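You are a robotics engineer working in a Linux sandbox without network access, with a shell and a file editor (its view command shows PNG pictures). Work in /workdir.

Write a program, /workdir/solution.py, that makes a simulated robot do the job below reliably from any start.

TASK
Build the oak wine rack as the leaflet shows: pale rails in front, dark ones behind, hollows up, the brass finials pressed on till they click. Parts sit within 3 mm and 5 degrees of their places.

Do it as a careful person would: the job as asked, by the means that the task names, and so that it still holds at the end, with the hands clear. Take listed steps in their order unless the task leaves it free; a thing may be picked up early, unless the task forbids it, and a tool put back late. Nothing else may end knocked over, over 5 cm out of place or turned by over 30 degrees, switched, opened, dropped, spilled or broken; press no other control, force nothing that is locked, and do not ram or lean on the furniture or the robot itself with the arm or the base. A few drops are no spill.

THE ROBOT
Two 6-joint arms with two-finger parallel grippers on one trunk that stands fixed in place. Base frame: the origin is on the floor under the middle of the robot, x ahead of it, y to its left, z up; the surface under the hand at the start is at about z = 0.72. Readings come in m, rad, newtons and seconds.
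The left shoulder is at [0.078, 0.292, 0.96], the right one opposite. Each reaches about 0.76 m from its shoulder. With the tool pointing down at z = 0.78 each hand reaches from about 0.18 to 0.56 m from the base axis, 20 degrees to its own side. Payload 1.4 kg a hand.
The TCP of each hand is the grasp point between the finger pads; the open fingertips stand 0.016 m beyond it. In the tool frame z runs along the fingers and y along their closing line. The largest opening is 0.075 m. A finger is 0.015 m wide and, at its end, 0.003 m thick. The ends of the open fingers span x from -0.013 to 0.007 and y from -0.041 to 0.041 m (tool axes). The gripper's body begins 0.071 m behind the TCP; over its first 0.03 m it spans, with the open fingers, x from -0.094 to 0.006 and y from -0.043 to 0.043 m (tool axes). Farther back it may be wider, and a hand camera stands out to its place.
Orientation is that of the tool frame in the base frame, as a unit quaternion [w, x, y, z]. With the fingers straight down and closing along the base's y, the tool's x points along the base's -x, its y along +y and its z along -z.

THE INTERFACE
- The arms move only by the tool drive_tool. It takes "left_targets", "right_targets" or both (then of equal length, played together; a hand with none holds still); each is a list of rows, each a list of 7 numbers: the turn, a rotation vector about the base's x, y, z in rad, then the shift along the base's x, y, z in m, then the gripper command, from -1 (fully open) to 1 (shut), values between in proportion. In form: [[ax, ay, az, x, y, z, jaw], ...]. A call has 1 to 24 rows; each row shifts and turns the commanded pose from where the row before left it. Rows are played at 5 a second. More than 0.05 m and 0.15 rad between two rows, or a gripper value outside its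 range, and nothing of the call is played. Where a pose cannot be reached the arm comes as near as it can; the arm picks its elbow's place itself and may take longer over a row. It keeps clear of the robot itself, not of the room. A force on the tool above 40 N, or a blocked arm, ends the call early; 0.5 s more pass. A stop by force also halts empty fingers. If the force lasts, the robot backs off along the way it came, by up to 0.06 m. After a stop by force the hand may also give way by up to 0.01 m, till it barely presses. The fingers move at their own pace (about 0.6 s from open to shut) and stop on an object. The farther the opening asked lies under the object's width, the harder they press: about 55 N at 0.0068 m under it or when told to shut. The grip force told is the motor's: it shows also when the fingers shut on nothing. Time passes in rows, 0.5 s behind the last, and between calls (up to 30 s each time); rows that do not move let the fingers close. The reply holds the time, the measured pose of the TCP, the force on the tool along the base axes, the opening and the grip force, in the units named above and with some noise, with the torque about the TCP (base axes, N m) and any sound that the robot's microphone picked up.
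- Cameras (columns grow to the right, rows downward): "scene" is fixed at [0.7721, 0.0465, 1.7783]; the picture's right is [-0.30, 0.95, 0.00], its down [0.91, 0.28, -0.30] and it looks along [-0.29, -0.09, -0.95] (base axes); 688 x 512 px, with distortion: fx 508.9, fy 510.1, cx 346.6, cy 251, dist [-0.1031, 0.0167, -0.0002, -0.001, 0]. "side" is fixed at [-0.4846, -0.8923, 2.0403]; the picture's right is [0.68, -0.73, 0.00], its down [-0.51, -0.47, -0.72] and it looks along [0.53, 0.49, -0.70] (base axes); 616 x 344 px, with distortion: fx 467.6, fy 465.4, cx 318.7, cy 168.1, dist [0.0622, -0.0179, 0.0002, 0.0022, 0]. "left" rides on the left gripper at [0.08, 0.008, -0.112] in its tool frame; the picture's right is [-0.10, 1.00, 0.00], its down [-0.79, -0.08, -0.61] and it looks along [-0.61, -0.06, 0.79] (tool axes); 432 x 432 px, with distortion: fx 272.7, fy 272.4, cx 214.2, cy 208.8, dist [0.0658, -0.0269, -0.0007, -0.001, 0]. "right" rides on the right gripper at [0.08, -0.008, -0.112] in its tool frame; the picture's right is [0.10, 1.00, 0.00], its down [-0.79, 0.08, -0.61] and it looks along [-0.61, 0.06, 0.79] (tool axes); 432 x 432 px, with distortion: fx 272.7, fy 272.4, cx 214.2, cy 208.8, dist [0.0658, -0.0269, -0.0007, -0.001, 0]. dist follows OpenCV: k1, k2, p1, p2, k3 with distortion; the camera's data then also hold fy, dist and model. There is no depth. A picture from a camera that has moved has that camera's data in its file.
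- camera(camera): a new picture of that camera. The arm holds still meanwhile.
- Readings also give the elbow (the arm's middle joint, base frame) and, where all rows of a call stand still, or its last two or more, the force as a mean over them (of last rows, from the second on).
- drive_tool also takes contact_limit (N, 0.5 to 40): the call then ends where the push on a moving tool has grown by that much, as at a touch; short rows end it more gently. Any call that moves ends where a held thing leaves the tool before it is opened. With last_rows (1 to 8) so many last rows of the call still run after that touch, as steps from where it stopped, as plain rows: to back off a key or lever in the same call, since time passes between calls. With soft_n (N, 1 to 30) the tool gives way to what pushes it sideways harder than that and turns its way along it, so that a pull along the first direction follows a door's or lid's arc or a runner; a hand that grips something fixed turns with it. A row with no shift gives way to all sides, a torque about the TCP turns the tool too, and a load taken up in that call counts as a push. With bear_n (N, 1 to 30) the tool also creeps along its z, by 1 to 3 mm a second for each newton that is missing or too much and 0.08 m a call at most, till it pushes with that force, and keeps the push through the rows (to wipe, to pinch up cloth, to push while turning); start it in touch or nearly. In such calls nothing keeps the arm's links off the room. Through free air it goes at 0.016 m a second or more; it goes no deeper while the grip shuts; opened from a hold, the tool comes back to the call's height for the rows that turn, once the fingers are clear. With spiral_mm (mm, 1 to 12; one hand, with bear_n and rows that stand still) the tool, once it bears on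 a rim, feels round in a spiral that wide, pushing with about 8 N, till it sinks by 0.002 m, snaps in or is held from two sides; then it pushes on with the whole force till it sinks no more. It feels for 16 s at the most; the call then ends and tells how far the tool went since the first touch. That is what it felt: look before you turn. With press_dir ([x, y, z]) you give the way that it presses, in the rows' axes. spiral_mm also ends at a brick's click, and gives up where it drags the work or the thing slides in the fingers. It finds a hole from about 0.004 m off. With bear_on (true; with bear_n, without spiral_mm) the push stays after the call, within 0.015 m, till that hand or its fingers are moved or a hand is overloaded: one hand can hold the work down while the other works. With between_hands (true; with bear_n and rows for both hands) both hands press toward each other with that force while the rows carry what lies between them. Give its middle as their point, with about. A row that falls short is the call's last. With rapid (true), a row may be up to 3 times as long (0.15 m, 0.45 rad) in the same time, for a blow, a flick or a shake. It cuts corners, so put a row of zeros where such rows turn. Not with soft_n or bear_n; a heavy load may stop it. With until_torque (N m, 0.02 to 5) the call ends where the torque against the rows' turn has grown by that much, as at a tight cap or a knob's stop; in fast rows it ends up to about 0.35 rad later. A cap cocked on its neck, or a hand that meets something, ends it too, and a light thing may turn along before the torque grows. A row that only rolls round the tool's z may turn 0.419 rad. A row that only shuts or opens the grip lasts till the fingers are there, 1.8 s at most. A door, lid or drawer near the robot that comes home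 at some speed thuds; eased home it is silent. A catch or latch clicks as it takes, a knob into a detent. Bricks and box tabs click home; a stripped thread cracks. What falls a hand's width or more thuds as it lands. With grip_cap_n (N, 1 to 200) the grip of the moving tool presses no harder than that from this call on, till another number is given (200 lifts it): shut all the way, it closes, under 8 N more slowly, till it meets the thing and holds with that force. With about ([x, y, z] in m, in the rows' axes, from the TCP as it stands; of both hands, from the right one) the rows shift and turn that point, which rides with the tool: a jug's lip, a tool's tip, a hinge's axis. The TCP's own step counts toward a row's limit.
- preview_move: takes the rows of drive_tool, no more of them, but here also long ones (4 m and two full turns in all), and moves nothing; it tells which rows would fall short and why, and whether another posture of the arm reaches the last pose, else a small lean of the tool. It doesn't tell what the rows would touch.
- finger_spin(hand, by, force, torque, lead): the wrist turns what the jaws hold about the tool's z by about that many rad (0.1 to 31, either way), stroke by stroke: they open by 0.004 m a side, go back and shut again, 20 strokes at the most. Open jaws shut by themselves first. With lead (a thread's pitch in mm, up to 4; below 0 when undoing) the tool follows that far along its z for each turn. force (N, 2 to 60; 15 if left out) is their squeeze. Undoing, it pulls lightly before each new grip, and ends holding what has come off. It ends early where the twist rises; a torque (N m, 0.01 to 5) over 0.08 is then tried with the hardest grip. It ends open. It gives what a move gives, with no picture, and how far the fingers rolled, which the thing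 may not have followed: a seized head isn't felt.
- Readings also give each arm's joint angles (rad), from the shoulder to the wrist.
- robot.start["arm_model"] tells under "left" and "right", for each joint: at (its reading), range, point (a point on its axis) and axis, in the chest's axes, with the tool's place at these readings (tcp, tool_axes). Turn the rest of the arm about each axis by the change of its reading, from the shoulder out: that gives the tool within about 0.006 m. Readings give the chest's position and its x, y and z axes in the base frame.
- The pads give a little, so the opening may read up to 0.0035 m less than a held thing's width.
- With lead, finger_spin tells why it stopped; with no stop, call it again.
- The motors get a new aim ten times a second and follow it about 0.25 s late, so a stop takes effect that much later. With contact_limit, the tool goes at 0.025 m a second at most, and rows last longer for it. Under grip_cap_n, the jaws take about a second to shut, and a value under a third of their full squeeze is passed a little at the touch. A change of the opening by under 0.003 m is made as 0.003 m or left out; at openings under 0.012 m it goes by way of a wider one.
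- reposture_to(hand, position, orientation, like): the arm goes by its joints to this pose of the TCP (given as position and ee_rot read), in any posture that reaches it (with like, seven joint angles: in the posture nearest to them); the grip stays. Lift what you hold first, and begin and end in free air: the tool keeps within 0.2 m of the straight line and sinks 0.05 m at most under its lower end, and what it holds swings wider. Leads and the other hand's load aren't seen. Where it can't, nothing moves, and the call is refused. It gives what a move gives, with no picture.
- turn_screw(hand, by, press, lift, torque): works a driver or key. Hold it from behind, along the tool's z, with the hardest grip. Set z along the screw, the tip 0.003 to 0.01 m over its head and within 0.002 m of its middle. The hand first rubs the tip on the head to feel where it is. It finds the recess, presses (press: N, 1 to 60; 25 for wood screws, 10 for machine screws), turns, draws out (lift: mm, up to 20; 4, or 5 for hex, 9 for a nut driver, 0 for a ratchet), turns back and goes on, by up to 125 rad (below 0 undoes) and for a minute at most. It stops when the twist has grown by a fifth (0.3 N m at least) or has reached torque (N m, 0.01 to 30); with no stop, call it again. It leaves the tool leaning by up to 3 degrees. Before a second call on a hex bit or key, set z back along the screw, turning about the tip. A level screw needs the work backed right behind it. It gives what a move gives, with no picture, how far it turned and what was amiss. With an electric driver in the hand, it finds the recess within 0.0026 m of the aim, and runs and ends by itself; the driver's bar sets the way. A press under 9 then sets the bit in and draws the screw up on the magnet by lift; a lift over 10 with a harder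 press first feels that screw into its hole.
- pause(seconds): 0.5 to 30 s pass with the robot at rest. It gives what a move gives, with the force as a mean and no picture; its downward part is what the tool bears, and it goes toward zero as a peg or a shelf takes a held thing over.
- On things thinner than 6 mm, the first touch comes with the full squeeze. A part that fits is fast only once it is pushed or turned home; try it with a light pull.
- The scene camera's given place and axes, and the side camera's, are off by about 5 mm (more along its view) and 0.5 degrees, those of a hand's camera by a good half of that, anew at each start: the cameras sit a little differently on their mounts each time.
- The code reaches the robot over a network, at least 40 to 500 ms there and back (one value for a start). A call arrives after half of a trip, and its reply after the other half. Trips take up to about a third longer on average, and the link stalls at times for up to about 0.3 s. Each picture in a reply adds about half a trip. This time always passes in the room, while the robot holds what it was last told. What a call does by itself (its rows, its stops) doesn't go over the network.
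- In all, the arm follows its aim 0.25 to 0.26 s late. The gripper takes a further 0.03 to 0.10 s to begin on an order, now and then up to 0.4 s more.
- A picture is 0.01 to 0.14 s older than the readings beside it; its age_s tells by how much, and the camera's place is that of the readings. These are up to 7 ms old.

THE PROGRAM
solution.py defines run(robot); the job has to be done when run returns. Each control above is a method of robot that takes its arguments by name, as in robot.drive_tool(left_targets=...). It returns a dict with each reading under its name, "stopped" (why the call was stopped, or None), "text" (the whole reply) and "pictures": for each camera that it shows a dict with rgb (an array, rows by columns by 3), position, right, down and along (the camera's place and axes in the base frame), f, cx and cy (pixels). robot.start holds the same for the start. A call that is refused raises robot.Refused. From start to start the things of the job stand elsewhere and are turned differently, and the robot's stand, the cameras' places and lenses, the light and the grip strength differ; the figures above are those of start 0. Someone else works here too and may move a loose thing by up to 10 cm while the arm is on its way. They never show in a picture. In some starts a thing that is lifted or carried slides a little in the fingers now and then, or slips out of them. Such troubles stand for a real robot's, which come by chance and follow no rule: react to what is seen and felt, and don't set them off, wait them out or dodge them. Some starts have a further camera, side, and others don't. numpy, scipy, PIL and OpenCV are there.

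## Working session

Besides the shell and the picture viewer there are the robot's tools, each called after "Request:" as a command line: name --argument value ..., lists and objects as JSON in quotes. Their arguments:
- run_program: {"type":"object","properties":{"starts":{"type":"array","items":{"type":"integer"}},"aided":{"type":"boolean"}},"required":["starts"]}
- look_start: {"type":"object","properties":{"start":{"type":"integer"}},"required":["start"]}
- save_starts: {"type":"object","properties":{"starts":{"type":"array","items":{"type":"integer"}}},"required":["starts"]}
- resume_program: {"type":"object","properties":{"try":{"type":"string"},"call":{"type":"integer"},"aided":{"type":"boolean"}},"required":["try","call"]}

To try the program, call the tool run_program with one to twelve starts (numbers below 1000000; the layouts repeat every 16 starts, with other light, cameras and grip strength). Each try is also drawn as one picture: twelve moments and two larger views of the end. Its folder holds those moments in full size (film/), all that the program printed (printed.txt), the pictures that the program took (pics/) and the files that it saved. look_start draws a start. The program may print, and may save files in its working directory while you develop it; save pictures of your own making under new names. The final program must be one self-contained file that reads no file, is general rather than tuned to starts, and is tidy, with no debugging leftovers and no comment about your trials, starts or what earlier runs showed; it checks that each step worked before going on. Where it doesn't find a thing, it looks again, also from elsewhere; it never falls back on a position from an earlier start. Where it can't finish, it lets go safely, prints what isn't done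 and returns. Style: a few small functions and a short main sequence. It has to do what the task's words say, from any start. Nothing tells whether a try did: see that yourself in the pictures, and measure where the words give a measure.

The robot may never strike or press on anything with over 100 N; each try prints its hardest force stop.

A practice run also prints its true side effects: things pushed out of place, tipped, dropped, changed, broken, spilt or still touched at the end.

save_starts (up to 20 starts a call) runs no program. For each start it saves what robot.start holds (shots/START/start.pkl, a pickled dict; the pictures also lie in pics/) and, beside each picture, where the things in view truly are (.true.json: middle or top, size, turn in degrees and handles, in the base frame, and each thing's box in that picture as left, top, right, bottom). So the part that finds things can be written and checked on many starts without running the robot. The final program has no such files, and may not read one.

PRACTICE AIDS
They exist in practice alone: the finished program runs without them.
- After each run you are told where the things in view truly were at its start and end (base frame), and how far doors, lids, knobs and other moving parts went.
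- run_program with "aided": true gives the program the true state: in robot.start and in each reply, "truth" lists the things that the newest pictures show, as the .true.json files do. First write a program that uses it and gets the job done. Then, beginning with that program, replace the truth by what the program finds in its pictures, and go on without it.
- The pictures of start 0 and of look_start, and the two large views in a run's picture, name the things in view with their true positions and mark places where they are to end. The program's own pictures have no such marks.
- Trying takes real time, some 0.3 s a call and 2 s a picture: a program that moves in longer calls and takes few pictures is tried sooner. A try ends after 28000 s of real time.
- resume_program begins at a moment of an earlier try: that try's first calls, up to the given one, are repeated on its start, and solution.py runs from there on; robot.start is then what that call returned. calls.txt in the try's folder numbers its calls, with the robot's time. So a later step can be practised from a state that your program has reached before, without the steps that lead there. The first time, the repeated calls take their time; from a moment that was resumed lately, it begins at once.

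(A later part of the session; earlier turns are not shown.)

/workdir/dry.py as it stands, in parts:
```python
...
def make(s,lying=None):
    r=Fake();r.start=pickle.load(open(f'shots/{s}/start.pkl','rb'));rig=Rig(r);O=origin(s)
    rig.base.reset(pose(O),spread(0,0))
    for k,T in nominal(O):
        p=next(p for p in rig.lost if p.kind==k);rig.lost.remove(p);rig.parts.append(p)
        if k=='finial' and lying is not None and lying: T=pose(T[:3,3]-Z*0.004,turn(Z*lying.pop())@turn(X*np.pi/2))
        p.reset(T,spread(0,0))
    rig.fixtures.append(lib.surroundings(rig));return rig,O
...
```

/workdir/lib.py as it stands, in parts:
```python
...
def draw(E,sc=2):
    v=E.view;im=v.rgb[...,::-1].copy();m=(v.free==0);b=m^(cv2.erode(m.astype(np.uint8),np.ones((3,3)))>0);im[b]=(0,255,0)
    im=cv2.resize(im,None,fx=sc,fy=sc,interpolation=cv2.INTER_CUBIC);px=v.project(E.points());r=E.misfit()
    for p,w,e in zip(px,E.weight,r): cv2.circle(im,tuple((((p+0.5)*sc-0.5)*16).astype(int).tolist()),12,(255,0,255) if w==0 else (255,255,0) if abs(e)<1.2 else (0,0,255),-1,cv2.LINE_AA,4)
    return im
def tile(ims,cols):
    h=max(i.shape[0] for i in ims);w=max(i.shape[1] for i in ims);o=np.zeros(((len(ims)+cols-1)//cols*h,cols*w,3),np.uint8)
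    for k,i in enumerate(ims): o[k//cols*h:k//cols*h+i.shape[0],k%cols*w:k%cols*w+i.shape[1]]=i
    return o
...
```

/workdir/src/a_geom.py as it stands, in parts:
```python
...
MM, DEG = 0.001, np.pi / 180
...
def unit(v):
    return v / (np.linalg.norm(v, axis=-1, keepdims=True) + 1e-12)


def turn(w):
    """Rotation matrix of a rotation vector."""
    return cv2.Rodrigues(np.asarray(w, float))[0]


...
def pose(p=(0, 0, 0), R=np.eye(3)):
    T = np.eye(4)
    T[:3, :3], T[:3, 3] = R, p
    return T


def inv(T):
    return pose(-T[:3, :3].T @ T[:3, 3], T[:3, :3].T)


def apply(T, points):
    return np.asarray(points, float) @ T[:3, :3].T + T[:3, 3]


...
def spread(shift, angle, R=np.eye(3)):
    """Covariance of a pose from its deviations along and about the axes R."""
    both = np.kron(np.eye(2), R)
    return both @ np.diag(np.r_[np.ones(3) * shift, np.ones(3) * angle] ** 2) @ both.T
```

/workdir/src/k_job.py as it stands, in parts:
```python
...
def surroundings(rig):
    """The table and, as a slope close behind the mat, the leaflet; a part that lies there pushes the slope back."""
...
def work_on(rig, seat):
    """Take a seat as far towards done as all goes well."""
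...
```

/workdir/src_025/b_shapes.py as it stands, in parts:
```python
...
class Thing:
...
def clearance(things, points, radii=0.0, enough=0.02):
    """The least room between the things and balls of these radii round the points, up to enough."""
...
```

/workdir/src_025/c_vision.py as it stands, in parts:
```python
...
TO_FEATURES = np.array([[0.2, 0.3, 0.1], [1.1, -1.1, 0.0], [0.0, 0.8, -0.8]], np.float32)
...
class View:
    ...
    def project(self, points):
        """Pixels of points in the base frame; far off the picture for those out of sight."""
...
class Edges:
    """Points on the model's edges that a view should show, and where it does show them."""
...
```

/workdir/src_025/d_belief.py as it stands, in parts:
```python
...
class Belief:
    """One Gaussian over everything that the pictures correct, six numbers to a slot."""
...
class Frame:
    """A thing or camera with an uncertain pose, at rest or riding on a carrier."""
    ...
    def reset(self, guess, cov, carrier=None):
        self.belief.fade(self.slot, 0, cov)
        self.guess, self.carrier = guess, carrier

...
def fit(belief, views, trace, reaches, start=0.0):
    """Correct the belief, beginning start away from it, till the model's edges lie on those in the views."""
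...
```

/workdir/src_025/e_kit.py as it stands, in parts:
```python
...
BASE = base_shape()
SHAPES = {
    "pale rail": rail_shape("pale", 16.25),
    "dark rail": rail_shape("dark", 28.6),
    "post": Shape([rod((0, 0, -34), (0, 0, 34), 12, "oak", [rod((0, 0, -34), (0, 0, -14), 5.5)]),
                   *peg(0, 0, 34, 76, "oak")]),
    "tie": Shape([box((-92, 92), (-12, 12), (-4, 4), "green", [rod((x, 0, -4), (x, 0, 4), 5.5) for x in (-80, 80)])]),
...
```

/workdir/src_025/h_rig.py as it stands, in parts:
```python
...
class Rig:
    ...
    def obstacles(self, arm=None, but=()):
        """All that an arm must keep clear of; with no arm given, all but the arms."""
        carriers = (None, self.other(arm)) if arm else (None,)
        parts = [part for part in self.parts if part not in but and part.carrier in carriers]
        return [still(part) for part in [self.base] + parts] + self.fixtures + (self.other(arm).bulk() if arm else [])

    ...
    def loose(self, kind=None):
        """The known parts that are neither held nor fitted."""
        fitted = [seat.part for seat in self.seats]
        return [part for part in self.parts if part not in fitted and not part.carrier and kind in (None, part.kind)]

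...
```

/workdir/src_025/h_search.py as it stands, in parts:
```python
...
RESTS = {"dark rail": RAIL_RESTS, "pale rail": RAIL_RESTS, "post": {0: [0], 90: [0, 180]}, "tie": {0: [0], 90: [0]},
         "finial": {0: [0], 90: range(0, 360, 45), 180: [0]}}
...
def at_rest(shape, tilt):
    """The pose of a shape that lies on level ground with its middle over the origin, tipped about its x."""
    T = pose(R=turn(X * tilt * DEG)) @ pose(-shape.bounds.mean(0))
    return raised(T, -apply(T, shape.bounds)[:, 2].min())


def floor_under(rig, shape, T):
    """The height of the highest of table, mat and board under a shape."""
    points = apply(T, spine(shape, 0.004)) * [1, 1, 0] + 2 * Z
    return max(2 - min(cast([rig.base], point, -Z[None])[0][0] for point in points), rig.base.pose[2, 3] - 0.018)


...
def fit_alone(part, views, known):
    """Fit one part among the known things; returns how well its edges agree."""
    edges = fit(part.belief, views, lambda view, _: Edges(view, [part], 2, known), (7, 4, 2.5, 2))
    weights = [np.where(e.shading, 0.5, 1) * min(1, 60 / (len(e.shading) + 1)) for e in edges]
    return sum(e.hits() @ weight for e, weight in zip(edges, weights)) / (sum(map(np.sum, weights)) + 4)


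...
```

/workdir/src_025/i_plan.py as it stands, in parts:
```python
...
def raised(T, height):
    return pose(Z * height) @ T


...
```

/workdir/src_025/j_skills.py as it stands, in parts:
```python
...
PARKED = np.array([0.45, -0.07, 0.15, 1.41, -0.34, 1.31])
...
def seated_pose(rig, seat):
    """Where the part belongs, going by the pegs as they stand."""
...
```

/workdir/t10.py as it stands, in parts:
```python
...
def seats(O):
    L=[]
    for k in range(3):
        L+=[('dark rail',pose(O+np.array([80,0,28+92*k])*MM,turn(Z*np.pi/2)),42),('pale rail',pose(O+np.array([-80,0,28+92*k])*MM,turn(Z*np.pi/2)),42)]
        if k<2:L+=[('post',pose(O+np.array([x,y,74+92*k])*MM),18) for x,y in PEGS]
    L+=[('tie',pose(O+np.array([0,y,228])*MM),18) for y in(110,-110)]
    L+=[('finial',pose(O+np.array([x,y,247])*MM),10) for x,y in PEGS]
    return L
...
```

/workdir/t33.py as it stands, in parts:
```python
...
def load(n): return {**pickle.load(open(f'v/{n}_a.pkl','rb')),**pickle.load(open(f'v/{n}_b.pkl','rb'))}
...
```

```bash
cd /workdir && cat > t51.py <<'EOF'
from lib import *
D=pickle.load(open('fin1.pkl','rb'))+pickle.load(open('fin2.pkl','rb'))
class V(View):
    def __init__(s,d):
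        vars(s).update(d);s.free=np.unpackbits(d['free'])[:d['rgb'][...,0].size].reshape(d['rgb'].shape[:2]);s.features=s.rgb.astype(np.float32)@TO_FEATURES.T;s.camera=s
    def motion(s): return 0
S=SHAPES['finial']
FLIP=pose(Z*-1.7*MM,turn(X*np.pi))
def trial(T,views,known,doubt):
    p=Frame(Belief(1),T,doubt,None,'finial',S)
    a=fit_alone(p,views,known);return a,p
if __name__=='__main__':
  rows=[];ims=[]
  for d in D:
    views=[V(v) for v in d['views']];known=[Thing(k,{**SHAPES,'base':BASE}[k],T) for k,T in d['known']]
    doubt=spread(1.5*MM,0.1)
    a,p=trial(d['T'],views,known,doubt);b,q=trial(d['T']@FLIP,views,known,doubt)
    v=views[0];look=abs(unit(d['T'][:3,3]-v.pose[:3,3])@d['T'][:3,2])
    rows.append((a-b,a,b,d,look,p,q,views,known))
  rows.sort(key=first)
  print(np.percentile([r[0] for r in rows],[0,2,5,10,25,50,75,100]))
  for r in rows[:24]:
    d=r[3];print('%.2f %.2f %.2f'%r[:3],d['run'][5:],d['n'],d['ctx'][:40],d['k'],'held' if d['held'] else '',len(r[7]),'axial %.2f'%r[4],d['support'] and round(d['support'],2))
    v=r[7][0];c=v.project(d['T'][None,:3,3])[0].round().astype(int)
    for p in r[5:7]:
        im=np.pad(draw(fit(p.belief,[v],lambda view,_:Edges(view,[p],2,r[8]),(2,))[0],3),((120,120),(120,120),(0,0)));ims.append(im[c[1]*3+20:c[1]*3+220,c[0]*3+20:c[0]*3+220])
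  cv2.imwrite('/tmp/m.png',tile(ims,8))
EOF
python3 t51.py
```

```text
[-0.22 -0.14  0.    0.04  0.15  0.26  0.33  0.46]
-0.22 0.50 0.71 025_start27 311 - place l p[10  0  4] z[-0.9  0.  -0.5]  2 held 2 axial 0.06 0.72
-0.21 0.47 0.68 025_start55 234 - pick [-128  181   11] tilt90 yaw88 l p 1  1 axial 0.45 0.58
-0.20 0.52 0.72 025_start55 235 - pick [-128  181   11] tilt90 yaw88 l p 2  1 axial 0.51 0.47
-0.17 0.59 0.77 025_start55 210 - place l p[-7  0  4] z[ 0.8  0.  -0.6]  2 held 2 axial 0.06 0.67
-0.14 0.41 0.55 025_start55 230 - pick [-127  181   11] tilt90 yaw87 l p 2  1 axial 0.27 0.35
-0.07 0.46 0.53 025_start20 226 - pick [-183 -245   15] tilt0 yaw18 r p[ 3 held 1 axial 0.43 None
-0.05 0.54 0.59 025_start55 229 - pick [-127  181   11] tilt90 yaw87 l p 1  1 axial 0.19 0.56
-0.04 0.44 0.48 025_start47 303 - pick [-198  300   11] tilt90 yaw-82 l  3 held 1 axial 0.54 0.85
-0.03 0.75 0.78 025_start47 259 - place l p[8 0 3] z[-0.8 -0.  -0.6] y[- 2 held 2 axial 0.04 0.77
-0.02 0.64 0.66 025_start55 208 - pick [-183 -245   15] tilt0 yaw17 l p[ 3 held 1 axial 0.06 0.71
0.00 0.66 0.66 025_start20 214 - pick [-183  245   15] tilt0 yaw2 r p[- 2  1 axial 0.12 0.74
0.00 0.65 0.65 025_start27 290 - pick [-183 -245   15] tilt0 yaw1 r p[- 1  1 axial 0.08 0.67
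0.01 0.69 0.68 025_start47 284 - pick [-183 -300   15] tilt0 yaw18 l p[ 2  1 axial 0.11 0.69
0.01 0.67 0.66 025_start27 310 - place l p[10  0  4] z[-0.9  0.  -0.5]  1 held 2 axial 0.07 0.78
0.02 0.65 0.64 025_start4 240 - pick [-183  245   15] tilt0 yaw3 r p[8 2  1 axial 0.10 0.68
0.02 0.67 0.65 025_start27 278 - pick [-183  300   15] tilt0 yaw27 l p[ 1  1 axial 0.06 0.76
0.03 0.65 0.62 025_start47 293 - place r p[-12   0   5] z[ 0.9  0.  -0. 2 held 2 axial 0.09 0.77
0.03 0.42 0.39 025_start27 292 - pick [-183 -245   15] tilt0 yaw1 r p[- 3 held 1 axial 0.19 0.79
0.03 0.59 0.56 023_start61 232 - pick [-183 -300   15] tilt0 yaw-1 r p[ 3 held 1 axial 0.47 0.79
0.04 0.64 0.61 025_start55 197 - pick [-183  245   15] tilt0 yaw-1 l p[ 3 held 1 axial 0.31 0.83
0.04 0.67 0.63 025_start47 283 - pick [-183 -300   15] tilt0 yaw18 l p[ 1  1 axial 0.17 0.81
0.04 0.60 0.56 025_start55 207 - pick [-183 -245   15] tilt0 yaw17 l p[ 2  1 axial 0.13 0.71
0.05 0.65 0.60 025_start20 217 - place r p[-7  0  3] z[ 0.8 -0.  -0.6]  2 held 2 axial 0.05 0.77
0.05 0.61 0.56 025_start20 259 - pick [ -89 -223   11] tilt90 yaw-75 r  1  1 axial 0.83 0.69
```

View /tmp/m.png

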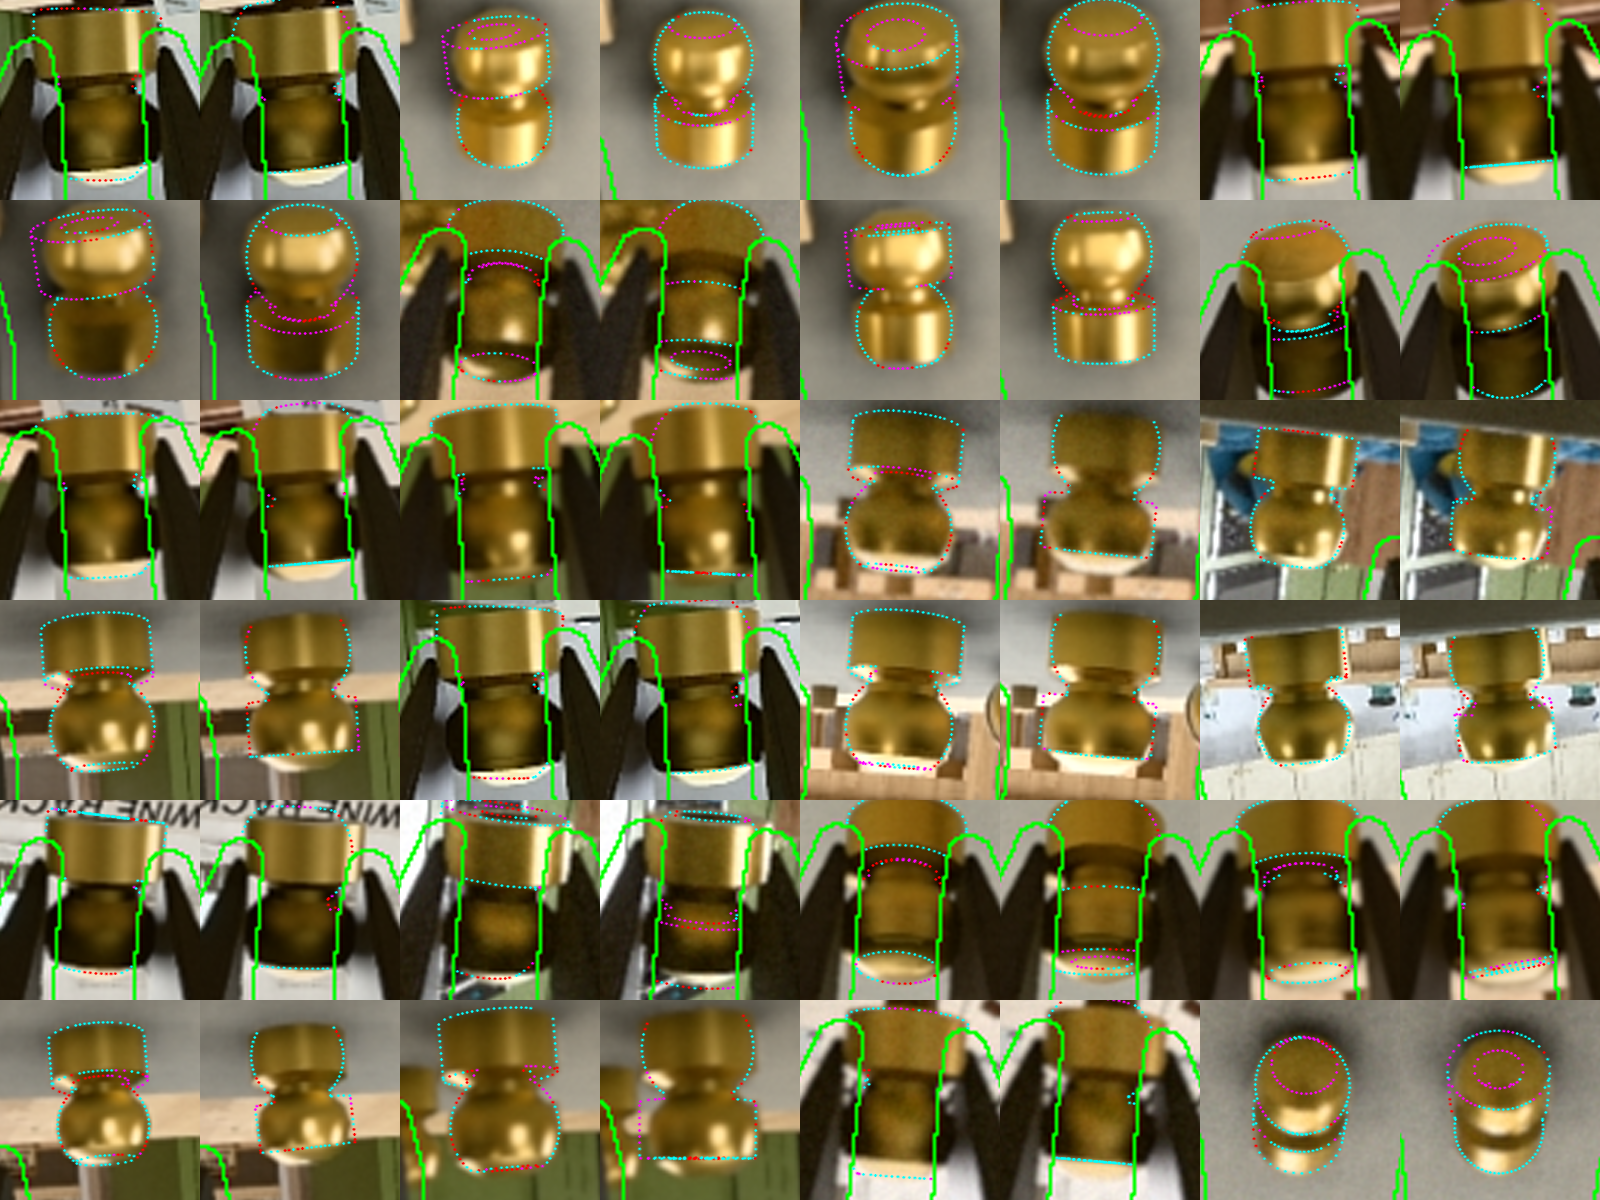

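```bash
cd /workdir && cat > t52.py <<'EOF'
from t51 import *
R={}
for d in D:
    if d['held'] or not d['ctx'].startswith('- pick'): continue
    views=[V(v) for v in d['views']];known=[Thing(k,{**SHAPES,'base':BASE}[k],T) for k,T in d['known']]
    o=[]
    for doubt in (spread(1.5*MM,0.1),spread([2*MM,2*MM,0.5*MM],[0.01,0.01,0.2])):
        a,p=trial(d['T'],views,known,doubt);b,q=trial(d['T']@FLIP,views,known,doubt);o+=[a-b]
    R.setdefault((abs(d['T'][2,2])<0.7,d['run'][5:],d['ctx'][7:40]),[]).append(o)
for k,v in sorted(R.items()): print(*k,np.array(v).T.round(2).tolist())
EOF
python3 t52.py
```

```text
False 023_start61 [-183  245   15] tilt0 yaw6 l p[- [[0.35, 0.43], [0.41, 0.41]]
False 023_start61 [-183  300   15] tilt0 yaw2 l p[- [[0.25, 0.21], [0.38, 0.26]]
False 023_start61 [-183 -300   15] tilt0 yaw-1 r p[ [[0.3, 0.27], [0.44, 0.49]]
False 025_start11 [-183  245   15] tilt0 yaw2 l p[9 [[0.11, 0.14], [0.11, 0.2]]
False 025_start11 [-183  300   15] tilt0 yaw4 l p[5 [[0.32, 0.4], [0.43, 0.43]]
False 025_start11 [-183 -245   15] tilt0 yaw11 r p[ [[0.28, 0.24], [0.31, 0.37]]
False 025_start20 [-183  245   15] tilt0 yaw2 r p[- [[0.19, 0.0], [0.33, 0.16]]
False 025_start20 [-183 -245   15] tilt0 yaw18 r p[ [[0.23, 0.18], [0.34, 0.27]]
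False 025_start20 [-183 -300   15] tilt0 yaw15 r p[ [[0.28, 0.17], [0.36, 0.31]]
False 025_start27 [-183  245   15] tilt0 yaw20 l p[ [[0.16, 0.23], [0.12, 0.17]]
False 025_start27 [-183  300   15] tilt0 yaw27 l p[ [[0.02, 0.11], [0.08, 0.08]]
False 025_start27 [-183 -245   15] tilt0 yaw1 r p[- [[0.0, 0.07], [0.25, 0.21]]
False 025_start4 [ -57 -242   15] tilt0 yaw0 r p[- [[0.35, 0.44], [0.41, 0.42]]
False 025_start4 [-183  245   15] tilt0 yaw3 r p[8 [[0.26, 0.02], [0.31, 0.0]]
False 025_start4 [-183 -245   15] tilt0 yaw1 r p[- [[0.26, 0.29], [0.43, 0.38]]
False 025_start4 [-183 -300   15] tilt0 yaw13 r p[ [[0.24, 0.23], [0.3, 0.31]]
False 025_start47 [-117 -241   15] tilt0 yaw-0 r p[ [[0.24, 0.27], [0.31, 0.24]]
False 025_start47 [-183  245   15] tilt0 yaw3 l p[8 [[0.33, 0.1], [0.34, 0.12]]
False 025_start47 [-183 -245   15] tilt0 yaw21 r p[ [[0.25, 0.27], [0.28, 0.28]]
False 025_start47 [-183 -300   15] tilt0 yaw18 l p[ [[0.04, 0.01], [0.22, 0.29]]
False 025_start55 [-183  245   15] tilt0 yaw-1 l p[ [[0.32, 0.37], [0.36, 0.38]]
False 025_start55 [-183  300   15] tilt0 yaw-2 l p[ [[0.27, 0.19], [0.33, 0.35]]
False 025_start55 [-183 -245   15] tilt0 yaw17 l p[ [[0.17, 0.04], [0.15, 0.1]]
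False 025_start55 [-183 -300   15] tilt0 yaw6 l p[- [[0.2, 0.2], [0.3, 0.27]]
True 023_start61 [-195 -259   11] tilt90 yaw130 r  [[0.37, 0.44], [0.42, 0.47]]
True 023_start61 [-198  261   11] tilt90 yaw-140 l [[0.26, 0.35], [0.35, 0.32]]
True 025_start11 [  -8 -272   11] tilt90 yaw34 r p [[0.32, 0.31], [0.46, 0.45]]
True 025_start11 [-150 -320   11] tilt90 yaw178 r  [[0.4, 0.33], [0.38, 0.37]]
True 025_start11 [-185 -227   11] tilt90 yaw-114 r [[0.34, 0.31], [0.21, 0.18]]
True 025_start11 [-201 -314   10] tilt90 yaw83 r p [[0.32, 0.35], [0.39, 0.36]]
True 025_start20 [ -89 -223   11] tilt90 yaw-75 r  [[0.05, 0.18], [0.2, 0.2]]
True 025_start20 [-198  299   11] tilt90 yaw-21 l  [[0.4, 0.37], [0.54, 0.49]]
True 025_start20 [-65 264  11] tilt90 yaw7 l p[-10 [[0.36, 0.37], [0.47, 0.45]]
True 025_start27 [  10 -181   11] tilt90 yaw-131 r [[0.05, 0.05], [0.15, 0.09]]
True 025_start27 [-150 -280   11] tilt90 yaw-112 r [[0.39, 0.39], [0.44, 0.46]]
True 025_start27 [-159  240   11] tilt90 yaw-158 l [[0.33, 0.23], [0.5, 0.4]]
True 025_start27 [-199 -308   11] tilt89 yaw69 r p [[0.39, 0.37], [0.44, 0.51]]
True 025_start4 [ 18 254  11] tilt90 yaw-18 l p[- [[0.35, 0.38], [0.5, 0.46]]
True 025_start4 [-120  223   11] tilt90 yaw-74 r  [[0.12, 0.19], [0.14, 0.18]]
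True 025_start4 [-195  297   11] tilt90 yaw-21 l  [[0.38, 0.35], [0.45, 0.46]]
True 025_start47 [-127 -131   11] tilt90 yaw-9 r p [[0.27, 0.33], [0.45, 0.42]]
True 025_start47 [-165  296   11] tilt90 yaw-90 l  [[0.23, 0.25], [0.24, 0.3]]
True 025_start47 [-190  300   11] tilt90 yaw0 l p[ [[0.33, 0.38], [0.37, 0.41]]
True 025_start47 [-198  300   11] tilt90 yaw-82 l  [[0.29, 0.26], [0.33, 0.22]]
True 025_start55 [ -78 -183   11] tilt90 yaw-149 l [[0.14, 0.26], [0.09, 0.16]]
True 025_start55 [-127  181   11] tilt90 yaw87 l p [[-0.05, -0.14], [-0.13, -0.18]]
True 025_start55 [-128  181   11] tilt90 yaw88 l p [[-0.21, -0.2], [-0.21, -0.16]]
True 025_start55 [-137  225   11] tilt90 yaw-60 l  [[0.18, 0.28], [0.16, 0.42]]
```

```bash
cd /workdir && cat dry.py; cat t46.py | head -40; cat ed.py; cat runs/026_start306/pics/1142_left.json | head -c 300; echo; cat src/f_body.py | head -60
```

```text
# dry run of the planner with a perfect fake robot
import os;os.environ['OMP_NUM_THREADS']='1'
import lib
from lib import *
class Fake: pass
PATHS=[]
def desc(h):
    T=h.grip.tool;return '%s p%s z%s y%s c%.2f s%d'%(h.arm.side[0],(T[:3,3]*1e3).round().astype(int),T[:3,2].round(1),T[:3,1].round(1),h.cost,h.short*1e3)
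def fdrive(self,arm,aims,opening=None,rest=2,rapid=False):
    if opening is not None: arm.opening=max(opening,arm.grip.width if arm.held else 0)
Rig.drive=fdrive
def ffollow(self,arm,path,speed,opening=None):
    if arm.held and speed>0.09: rows=paced([arm.q,*path],speed);PATHS.append((arm.held.kind,inv(self.base.pose)@arm.links(rows)[6]@arm.held.local,[(p.kind,inv(self.base.pose)@p.pose) for p in self.parts if p is not arm.held]));INFO.append('T%d/%.0f'%(len(rows),self.hazard(arm.held.shape,arm.links(rows)[6]@arm.held.local).sum()))
    arm.q=arm.aim=np.array(path[-1]);fdrive(self,arm,None,opening);INFO.append(len(path)) if speed>0.1 and len(path)>1 else 0
Rig.follow=ffollow
Rig.look=lambda *a,**k:None
lib.seen=lambda *a:True
lib.push_down=lambda rig,*a:setattr(rig,'snapped',True)
lib.take_stock=lambda *a:True
_pp=lib.pressing_pose
def fpp(rig,point):
    arm,tool=_pp(rig,point);q=arm.joints_for(tool);g=jacobian(arm.links(q)[:,0],point)[2]/STIFFNESS;INFO.append('press %s give %s z%s'%(arm.side[0],(g*1e3).round().astype(int),tool[:3,2].round(1))+(' WEAK' if np.abs(g).sum()>0.024 else ''));return arm,tool
lib.pressing_pose=fpp
def fgrasp(rig,part,hold):
    part.reset(inv(hold.grip.tool),spread(0,0),hold.arm);hold.arm.held,hold.arm.grip=part,hold.grip;hold.arm.opening=hold.grip.width
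    INFO.append('G '+desc(hold))
lib.grasp=fgrasp
lib.engage=lambda rig,arm,seat,twin,cams:(rig.slide(arm,raised(seated_pose(rig,seat),seat.depth+0.006)@twin@inv(arm.held.local)),INFO.append('cams%d'%len(cams)))
Rig.settle_at=lambda *a:0
_place=lib.place
def fplace(rig,seat,hold): INFO.append('P c%.2f s%d J3 %.2f'%(hold.cost,hold.short*1e3,hold.arm.joints_for(seated_pose(rig,seat)@hold.tool)[2]));return _place(rig,seat,hold)
lib.place=fplace
_pd=lib.put_down
def fpd(rig,arm,*a): INFO.append('PUTDOWN');_pd(rig,arm,*a)
lib.put_down=fpd
def make(s,lying=None):
    r=Fake();r.start=pickle.load(open(f'shots/{s}/start.pkl','rb'));rig=Rig(r);O=origin(s)
    rig.base.reset(pose(O),spread(0,0))
    for k,T in nominal(O):
        p=next(p for p in rig.lost if p.kind==k);rig.lost.remove(p);rig.parts.append(p)
        if k=='finial' and lying is not None and lying: T=pose(T[:3,3]-Z*0.004,turn(Z*lying.pop())@turn(X*np.pi/2))
        p.reset(T,spread(0,0))
    rig.fixtures.append(lib.surroundings(rig));return rig,O
if __name__=='__main__':
  for s in map(int,sys.argv[2:]):
    rig,O=make(s,list(np.random.default_rng(s).uniform(0,6.28,4)) if 'l' in sys.argv[1] else None);print('==',s,O);INFO=[]
    for a in rig.arms: park(rig,a)
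    for i,seat in enumerate(rig.seats):
        INFO=[];t0=time.time();rig.snapped=False
        try:
            if 'f' in sys.argv[1] and seat.kind!='finial' or 'd' in sys.argv[1] and seat.kind!='dark rail': raise KeyError
            for _ in range(3):
                if not seat.part: work_on(rig,seat)
        except Trouble as t: INFO.append('TROUBLE '+str(t))
        except KeyError: INFO=None
        if not seat.part:
            held=[a.held for a in rig.arms if a.held];p=held[0] if held else rig.loose(seat.kind)[0];p.reset(seated_pose(rig,seat),spread(0,0));seat.part=p
            for a in rig.arms: a.held=None;a.q=a.aim=PARKED*[a.sign,1,1,1,a.sign,a.sign]
        if INFO is not None and ('v' in sys.argv[1] or 'TROUBLE' in str(INFO) or 'cams1' in INFO or str(INFO).count('G ')>1 or 'WEAK' in str(INFO) or 'J3 -0.9' in str(INFO) or 'J3 -1' in str(INFO)): print(i,seat.kind,seat.pegs,*INFO,'%.0fs'%(time.time()-t0),flush=True)
    pickle.dump(PATHS,open(f'v/paths{s}.pkl','wb'));PATHS.clear()
"""choose a pick in replayed episodes"""
import t43
from t43 import *
for a in sys.argv[1:]:
    if ':' not in a: continue
    r,ns=a.split(':');lo,hi=map(int,ns.split('-'));rig=replay(r,list(range(lo,hi+1)),int(r.split('start')[1]))
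    for arm in rig.arms: arm.q=arm.aim=PARKED*[arm.sign,1,1,1,arm.sign,arm.sign];arm.held=None
    N=np.array([T[:3,3] for k,T in nominal(np.zeros(3))])
    for p in rig.loose():
        if np.linalg.norm(N-apply(inv(rig.base.pose),p.pose[:3,3]),axis=1).min()>0.004:
            t0=time.time();out=[]
            for sp in SPARES:
                h=sorted(picks_at(rig,p,p.pose,grips_of(p.kind,sp)),key=lambda h:h.cost+h.grip.cost);out.append('%d %s'%(len(h),desc(h[0]) if h else ''))
            print('   ',p.kind,rel(rig,p.pose),'strayed',has_strayed(rig,p),*out,'%.0fs'%(time.time()-t0),sep=' | ',flush=True)
    seat=next(s for s in rig.seats if not s.done);t0=time.time()
    offers = [hold for arm in rig.arms for hold in seat_holds(rig, seat, arm, grips_of(seat.kind, SPARES[0]))]
    offers.sort(key=lambda hold: hold.cost + hold.grip.cost)
    c=choose_pick(rig,seat,offers)
    print('  seat',rig.seats.index(seat),seat.kind,'->',c and (c[0].kind,rel(rig,c[0].pose),desc(c[1]),c[1].grip.spare),'%.0fs'%(time.time()-t0),flush=True)
def sub(p,*pairs):
    s=open(p).read()
    for a,b in pairs:
        assert s.count(a)==1,(p,a,s.count(a))
        s=s.replace(a,b)
    open(p,'w').write(s)
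def between(p,a,b,new):
    s=open(p).read();i=s.index(a);j=s.index(b,i) if b else len(s);open(p,'w').write(s[:i]+new+s[j:])
{"position": [0.4656, 0.319, 0.8541], "right": [0.0568, 0.9984, 0.0011], "down": [0.4967, -0.0292, 0.8673], "along": [0.8661, -0.0488, -0.4977], "f": 272.7, "cx": 214.2, "cy": 208.8, "fy": 272.4, "dist": [0.0658, -0.0269, -0.0007, -0.001, 0], "model": "radial", "age_s": 0.098}
# ---------------------------------------------------------------- the robot's body

AXES = np.array([Z, Y, Y, Y, Z, X])
LINKS = np.array([[20, 0, 0], [0, 0, 264], [245, 0, 60], [74, 0, 0], [0, 0, 0], [166.3, 0, -44]]) * MM
TOOL = np.array([-Z, Y, X]).T
LIMITS = np.array([[-2.5, -1.53, -1.33, -1.535, -1.535, -2.059], [2.5, 2.05, 1.48, 1.535, 1.535, 2.059]])
PLAY = np.array([3.5, 1, 1, 1, 2.5, 1.5]) * 1e-3
BALLS = np.array([(1, 0, 0, z, 38) for z in (0, 55, 110, 165, 215)] + [(2, 0, 0, 0, 52), (2, 35, 0, 45, 45)]
                 + [(2, x, 0, 60, 36) for x in (85, 125, 165, 205)]
                 + [(3, 0, 0, 0, 44), (3, 40, 0, 30, 35), (3, 74, 0, 62, 40), (4, 0, 0, 0, 40), (4, 40, 0, 0, 36)]
                 + [(6, 84, 0, -116, 22), (6, 56, 0, -108, 12), (6, 38, 0, -106, 12), (6, 20, 0, -106, 12)])
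KNUCKLE = [(6.5, 0, -12), (-28, 0, -12), (6.5, 7.5, -12), (-28, 7.5, -12)]
FINGER = [[(6.5, 0, 16), (-7, 0, 16), (6.5, 3, 16), (-7, 3, 16), *KNUCKLE],
          [*KNUCKLE, (6.5, 25, -56), (-70, 25, -56), (6.5, 0, -75), (-72, 0, -75), (6.5, 25, -75), (-72, 25, -75)]]


def link_poses(q):
    """The poses of the six links and the tool at rows of joint angles, seen from the arm's foot."""
    q = np.atleast_2d(q)
    poses, R, p = np.tile(np.eye(4), (7, len(q), 1, 1)), np.eye(3), np.zeros(3)
    for i, axis in enumerate(AXES):
        R = R @ Rotation.from_rotvec(q[:, i, None] * axis).as_matrix()
        poses[i, :, :3, :3], poses[i, :, :3, 3] = R, p
        p = p + R @ LINKS[i]
    poses[6, :, :3, :3], poses[6, :, :3, 3] = R @ TOOL, p
    return poses


def jacobian(links, point):
    """Shift of a point that rides with the tool, and its turn, per radian of each joint."""
    axes = np.einsum("nij,nj->ni", links[:6, :3, :3], AXES)
    return np.c_[np.cross(axes, point - links[:6, :3, 3]), axes].T


def solve_joints(tools):
    """Rows of joint angles for tool poses seen from the arm's foot; NaN out of reach."""
    R = tools[..., :3, :3] @ TOOL.T
    x, y, z = np.moveaxis(tools[..., :3, 3] - R @ LINKS[5], -1, 0)
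    swing = np.arctan2(y, x)
    c, s = np.cos(swing)[..., None], np.sin(swing)[..., None]
    ahead, side = c * R[..., 0, :] + s * R[..., 1, :], c * R[..., 1, :] - s * R[..., 0, :]
    pitch, yaw = np.arctan2(-R[..., 2, 0], ahead[..., 0]), np.arcsin(np.clip(side[..., 0], -1, 1))
    x, z = np.hypot(x, y) - LINKS[0, 0] - LINKS[3, 0] * np.cos(pitch), z + LINKS[3, 0] * np.sin(pitch)
    upper, fore = LINKS[1, 2], np.linalg.norm(LINKS[2])
    with np.errstate(invalid="ignore"):
        bend = np.arccos((x * x + z * z - upper ** 2 - fore ** 2) / (2 * upper * fore))
    shoulder = np.arctan2(x, z) - np.arctan2(fore * np.sin(bend), upper + fore * np.cos(bend))
    elbow = bend - np.arctan2(LINKS[2, 0], LINKS[2, 2])
    roll = np.arctan2(-side[..., 2], side[..., 1])
    return np.stack([swing, shoulder, elbow, pitch - shoulder - elbow, yaw, roll], -1)


def gravity(q):
    """Roughly the torque of the arm's weight on each joint, in shares of its largest."""
    upper, fore, pitch = (q[..., 1:k].sum(-1) for k in (2, 3, 4))
    wrist = np.cos(pitch) * (0.5 + 0.5 * np.cos(q[..., 4]))
    elbow = 0.7 * np.cos(fore - 0.24) + 0.3 * wrist
    yaw = -np.sin(pitch) * np.sin(q[..., 4])
    return np.stack([0 * upper, 0.55 * np.sin(upper) + 0.45 * elbow, elbow, wrist, yaw, 0 * upper], -1)
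```

```bash
cd /workdir && cat > fuzz.py <<'EOF'
# fuzz.py kind seed0 n : a stray part in a random resting pose; can the planner get it to its seat?
import dry
from dry import *
lib.search=lambda rig:None
lib.check_parts=lambda rig:rig.unchecked.clear()
def rel(rig,T): return '%s tilt%.0f yaw%.0f'%((apply(inv(rig.base.pose),T[:3,3])*1e3).round().astype(int),np.arccos(np.clip(T[2,2],-1,1))/DEG,np.arctan2(T[1,0],T[0,0])/DEG)
def case(kind,seed,tilt=None,at=None,s=None,last=None):
    R=np.random.default_rng(seed);s=int(R.integers(16)) if s is None else s
    rig,O=make(s);dry.INFO=[]
    idx=[i for i,x in enumerate(rig.seats) if kind in x.kind];i=int(R.choice(idx)) if last is None else last;seat=rig.seats[i]
    for x in rig.seats[:i]:
        p=rig.loose(x.kind)[0];p.reset(seated_pose(rig,x),spread(0,0));x.part=p;x.done=True
    for a in rig.arms: a.q=a.aim=PARKED*[a.sign,1,1,1,a.sign,a.sign]
    for p in rig.loose(seat.kind)[1:]: rig.parts.remove(p)
    part=rig.loose(seat.kind)[0]
    tilt=R.choice(list(RESTS[seat.kind])) if tilt is None else tilt
    while True:
        xy=at if at is not None else R.uniform([-0.23,-0.45],[0.12,0.45])
        T=rig.base.pose@pose([*xy,0],turn(Z*R.uniform(0,6.28)))@at_rest(part.shape,tilt)
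        T=raised(T,floor_under(rig,part.shape,T)-rig.base.pose[2,3])
        if at is not None or clearance(rig.obstacles(but=[part]),apply(raised(T,0.003),part.shape.skin))>0.001 and T[2,3]-O[2]<0.06 and np.ptp([floor_under(rig,part.shape,pose(p-apply(T,part.shape.bounds.mean(0)))@T) for p in apply(T,part.shape.bounds.mean(0))[None]])<1: break
    part.reset(T,spread(0,0));rig.fixtures[-1]=lib.surroundings(rig);head='%d L%d seat%d %s %s'%(seed,s,i,seat.kind,rel(rig,T));t0=time.time()
    for k in range(5):
        rig.snapped=False
        try: work_on(rig,seat)
        except (Trouble,Impasse) as t: dry.INFO.append('TROUBLE '+str(t));break
        if seat.part: break
    info=[x for x in dry.INFO if isinstance(x,str) and x[0] in 'GP' or 'TROUBLE' in str(x)]
    print('ok  ' if seat.part else 'FAIL',head,*(info if V or not seat.part else [''.join(x[0].lower() if x=='PUTDOWN' else x[0] for x in info)]),'%.0fs'%(time.time()-t0),sep=' | ',flush=True)
    return rig,seat,part
V='-v' in sys.argv
if __name__=='__main__':
    for seed in range(int(sys.argv[2]),int(sys.argv[2])+int(sys.argv[3])): case(sys.argv[1],seed)
EOF
cat > t53.py <<'EOF'
import fuzz
from fuzz import *
fuzz.V=True
for at in ([0.03,0.28],[0.0,0.28],[-0.1,0.28]): case('finial',0,180,at,2,19)
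EOF
timeout 550 python3 t53.py
```

```text
FAIL | 0 L2 seat19 finial [ 30 280  16] tilt180 yaw-131 | G l p[  4   0 -10] z[-0.4  0.   0.9] y[0. 1. 0.] c0.09 s0 | PUTDOWN | TROUBLE there is no room to put the finial down | 22s
FAIL | 0 L2 seat19 finial [  0 280  16] tilt180 yaw-131 | G l p[ -2   0 -10] z[0.3 0.  1. ] y[-0. -1. -0.] c0.07 s0 | PUTDOWN | TROUBLE there is no room to put the finial down | 22s
FAIL | 0 L2 seat19 finial [-100  280   16] tilt180 yaw-131 | G l p[  0   0 -10] z[-0.  0.  1.] y[-0. -1. -0.] c0.02 s0 | PUTDOWN | TROUBLE there is no room to put the finial down | 31s
```

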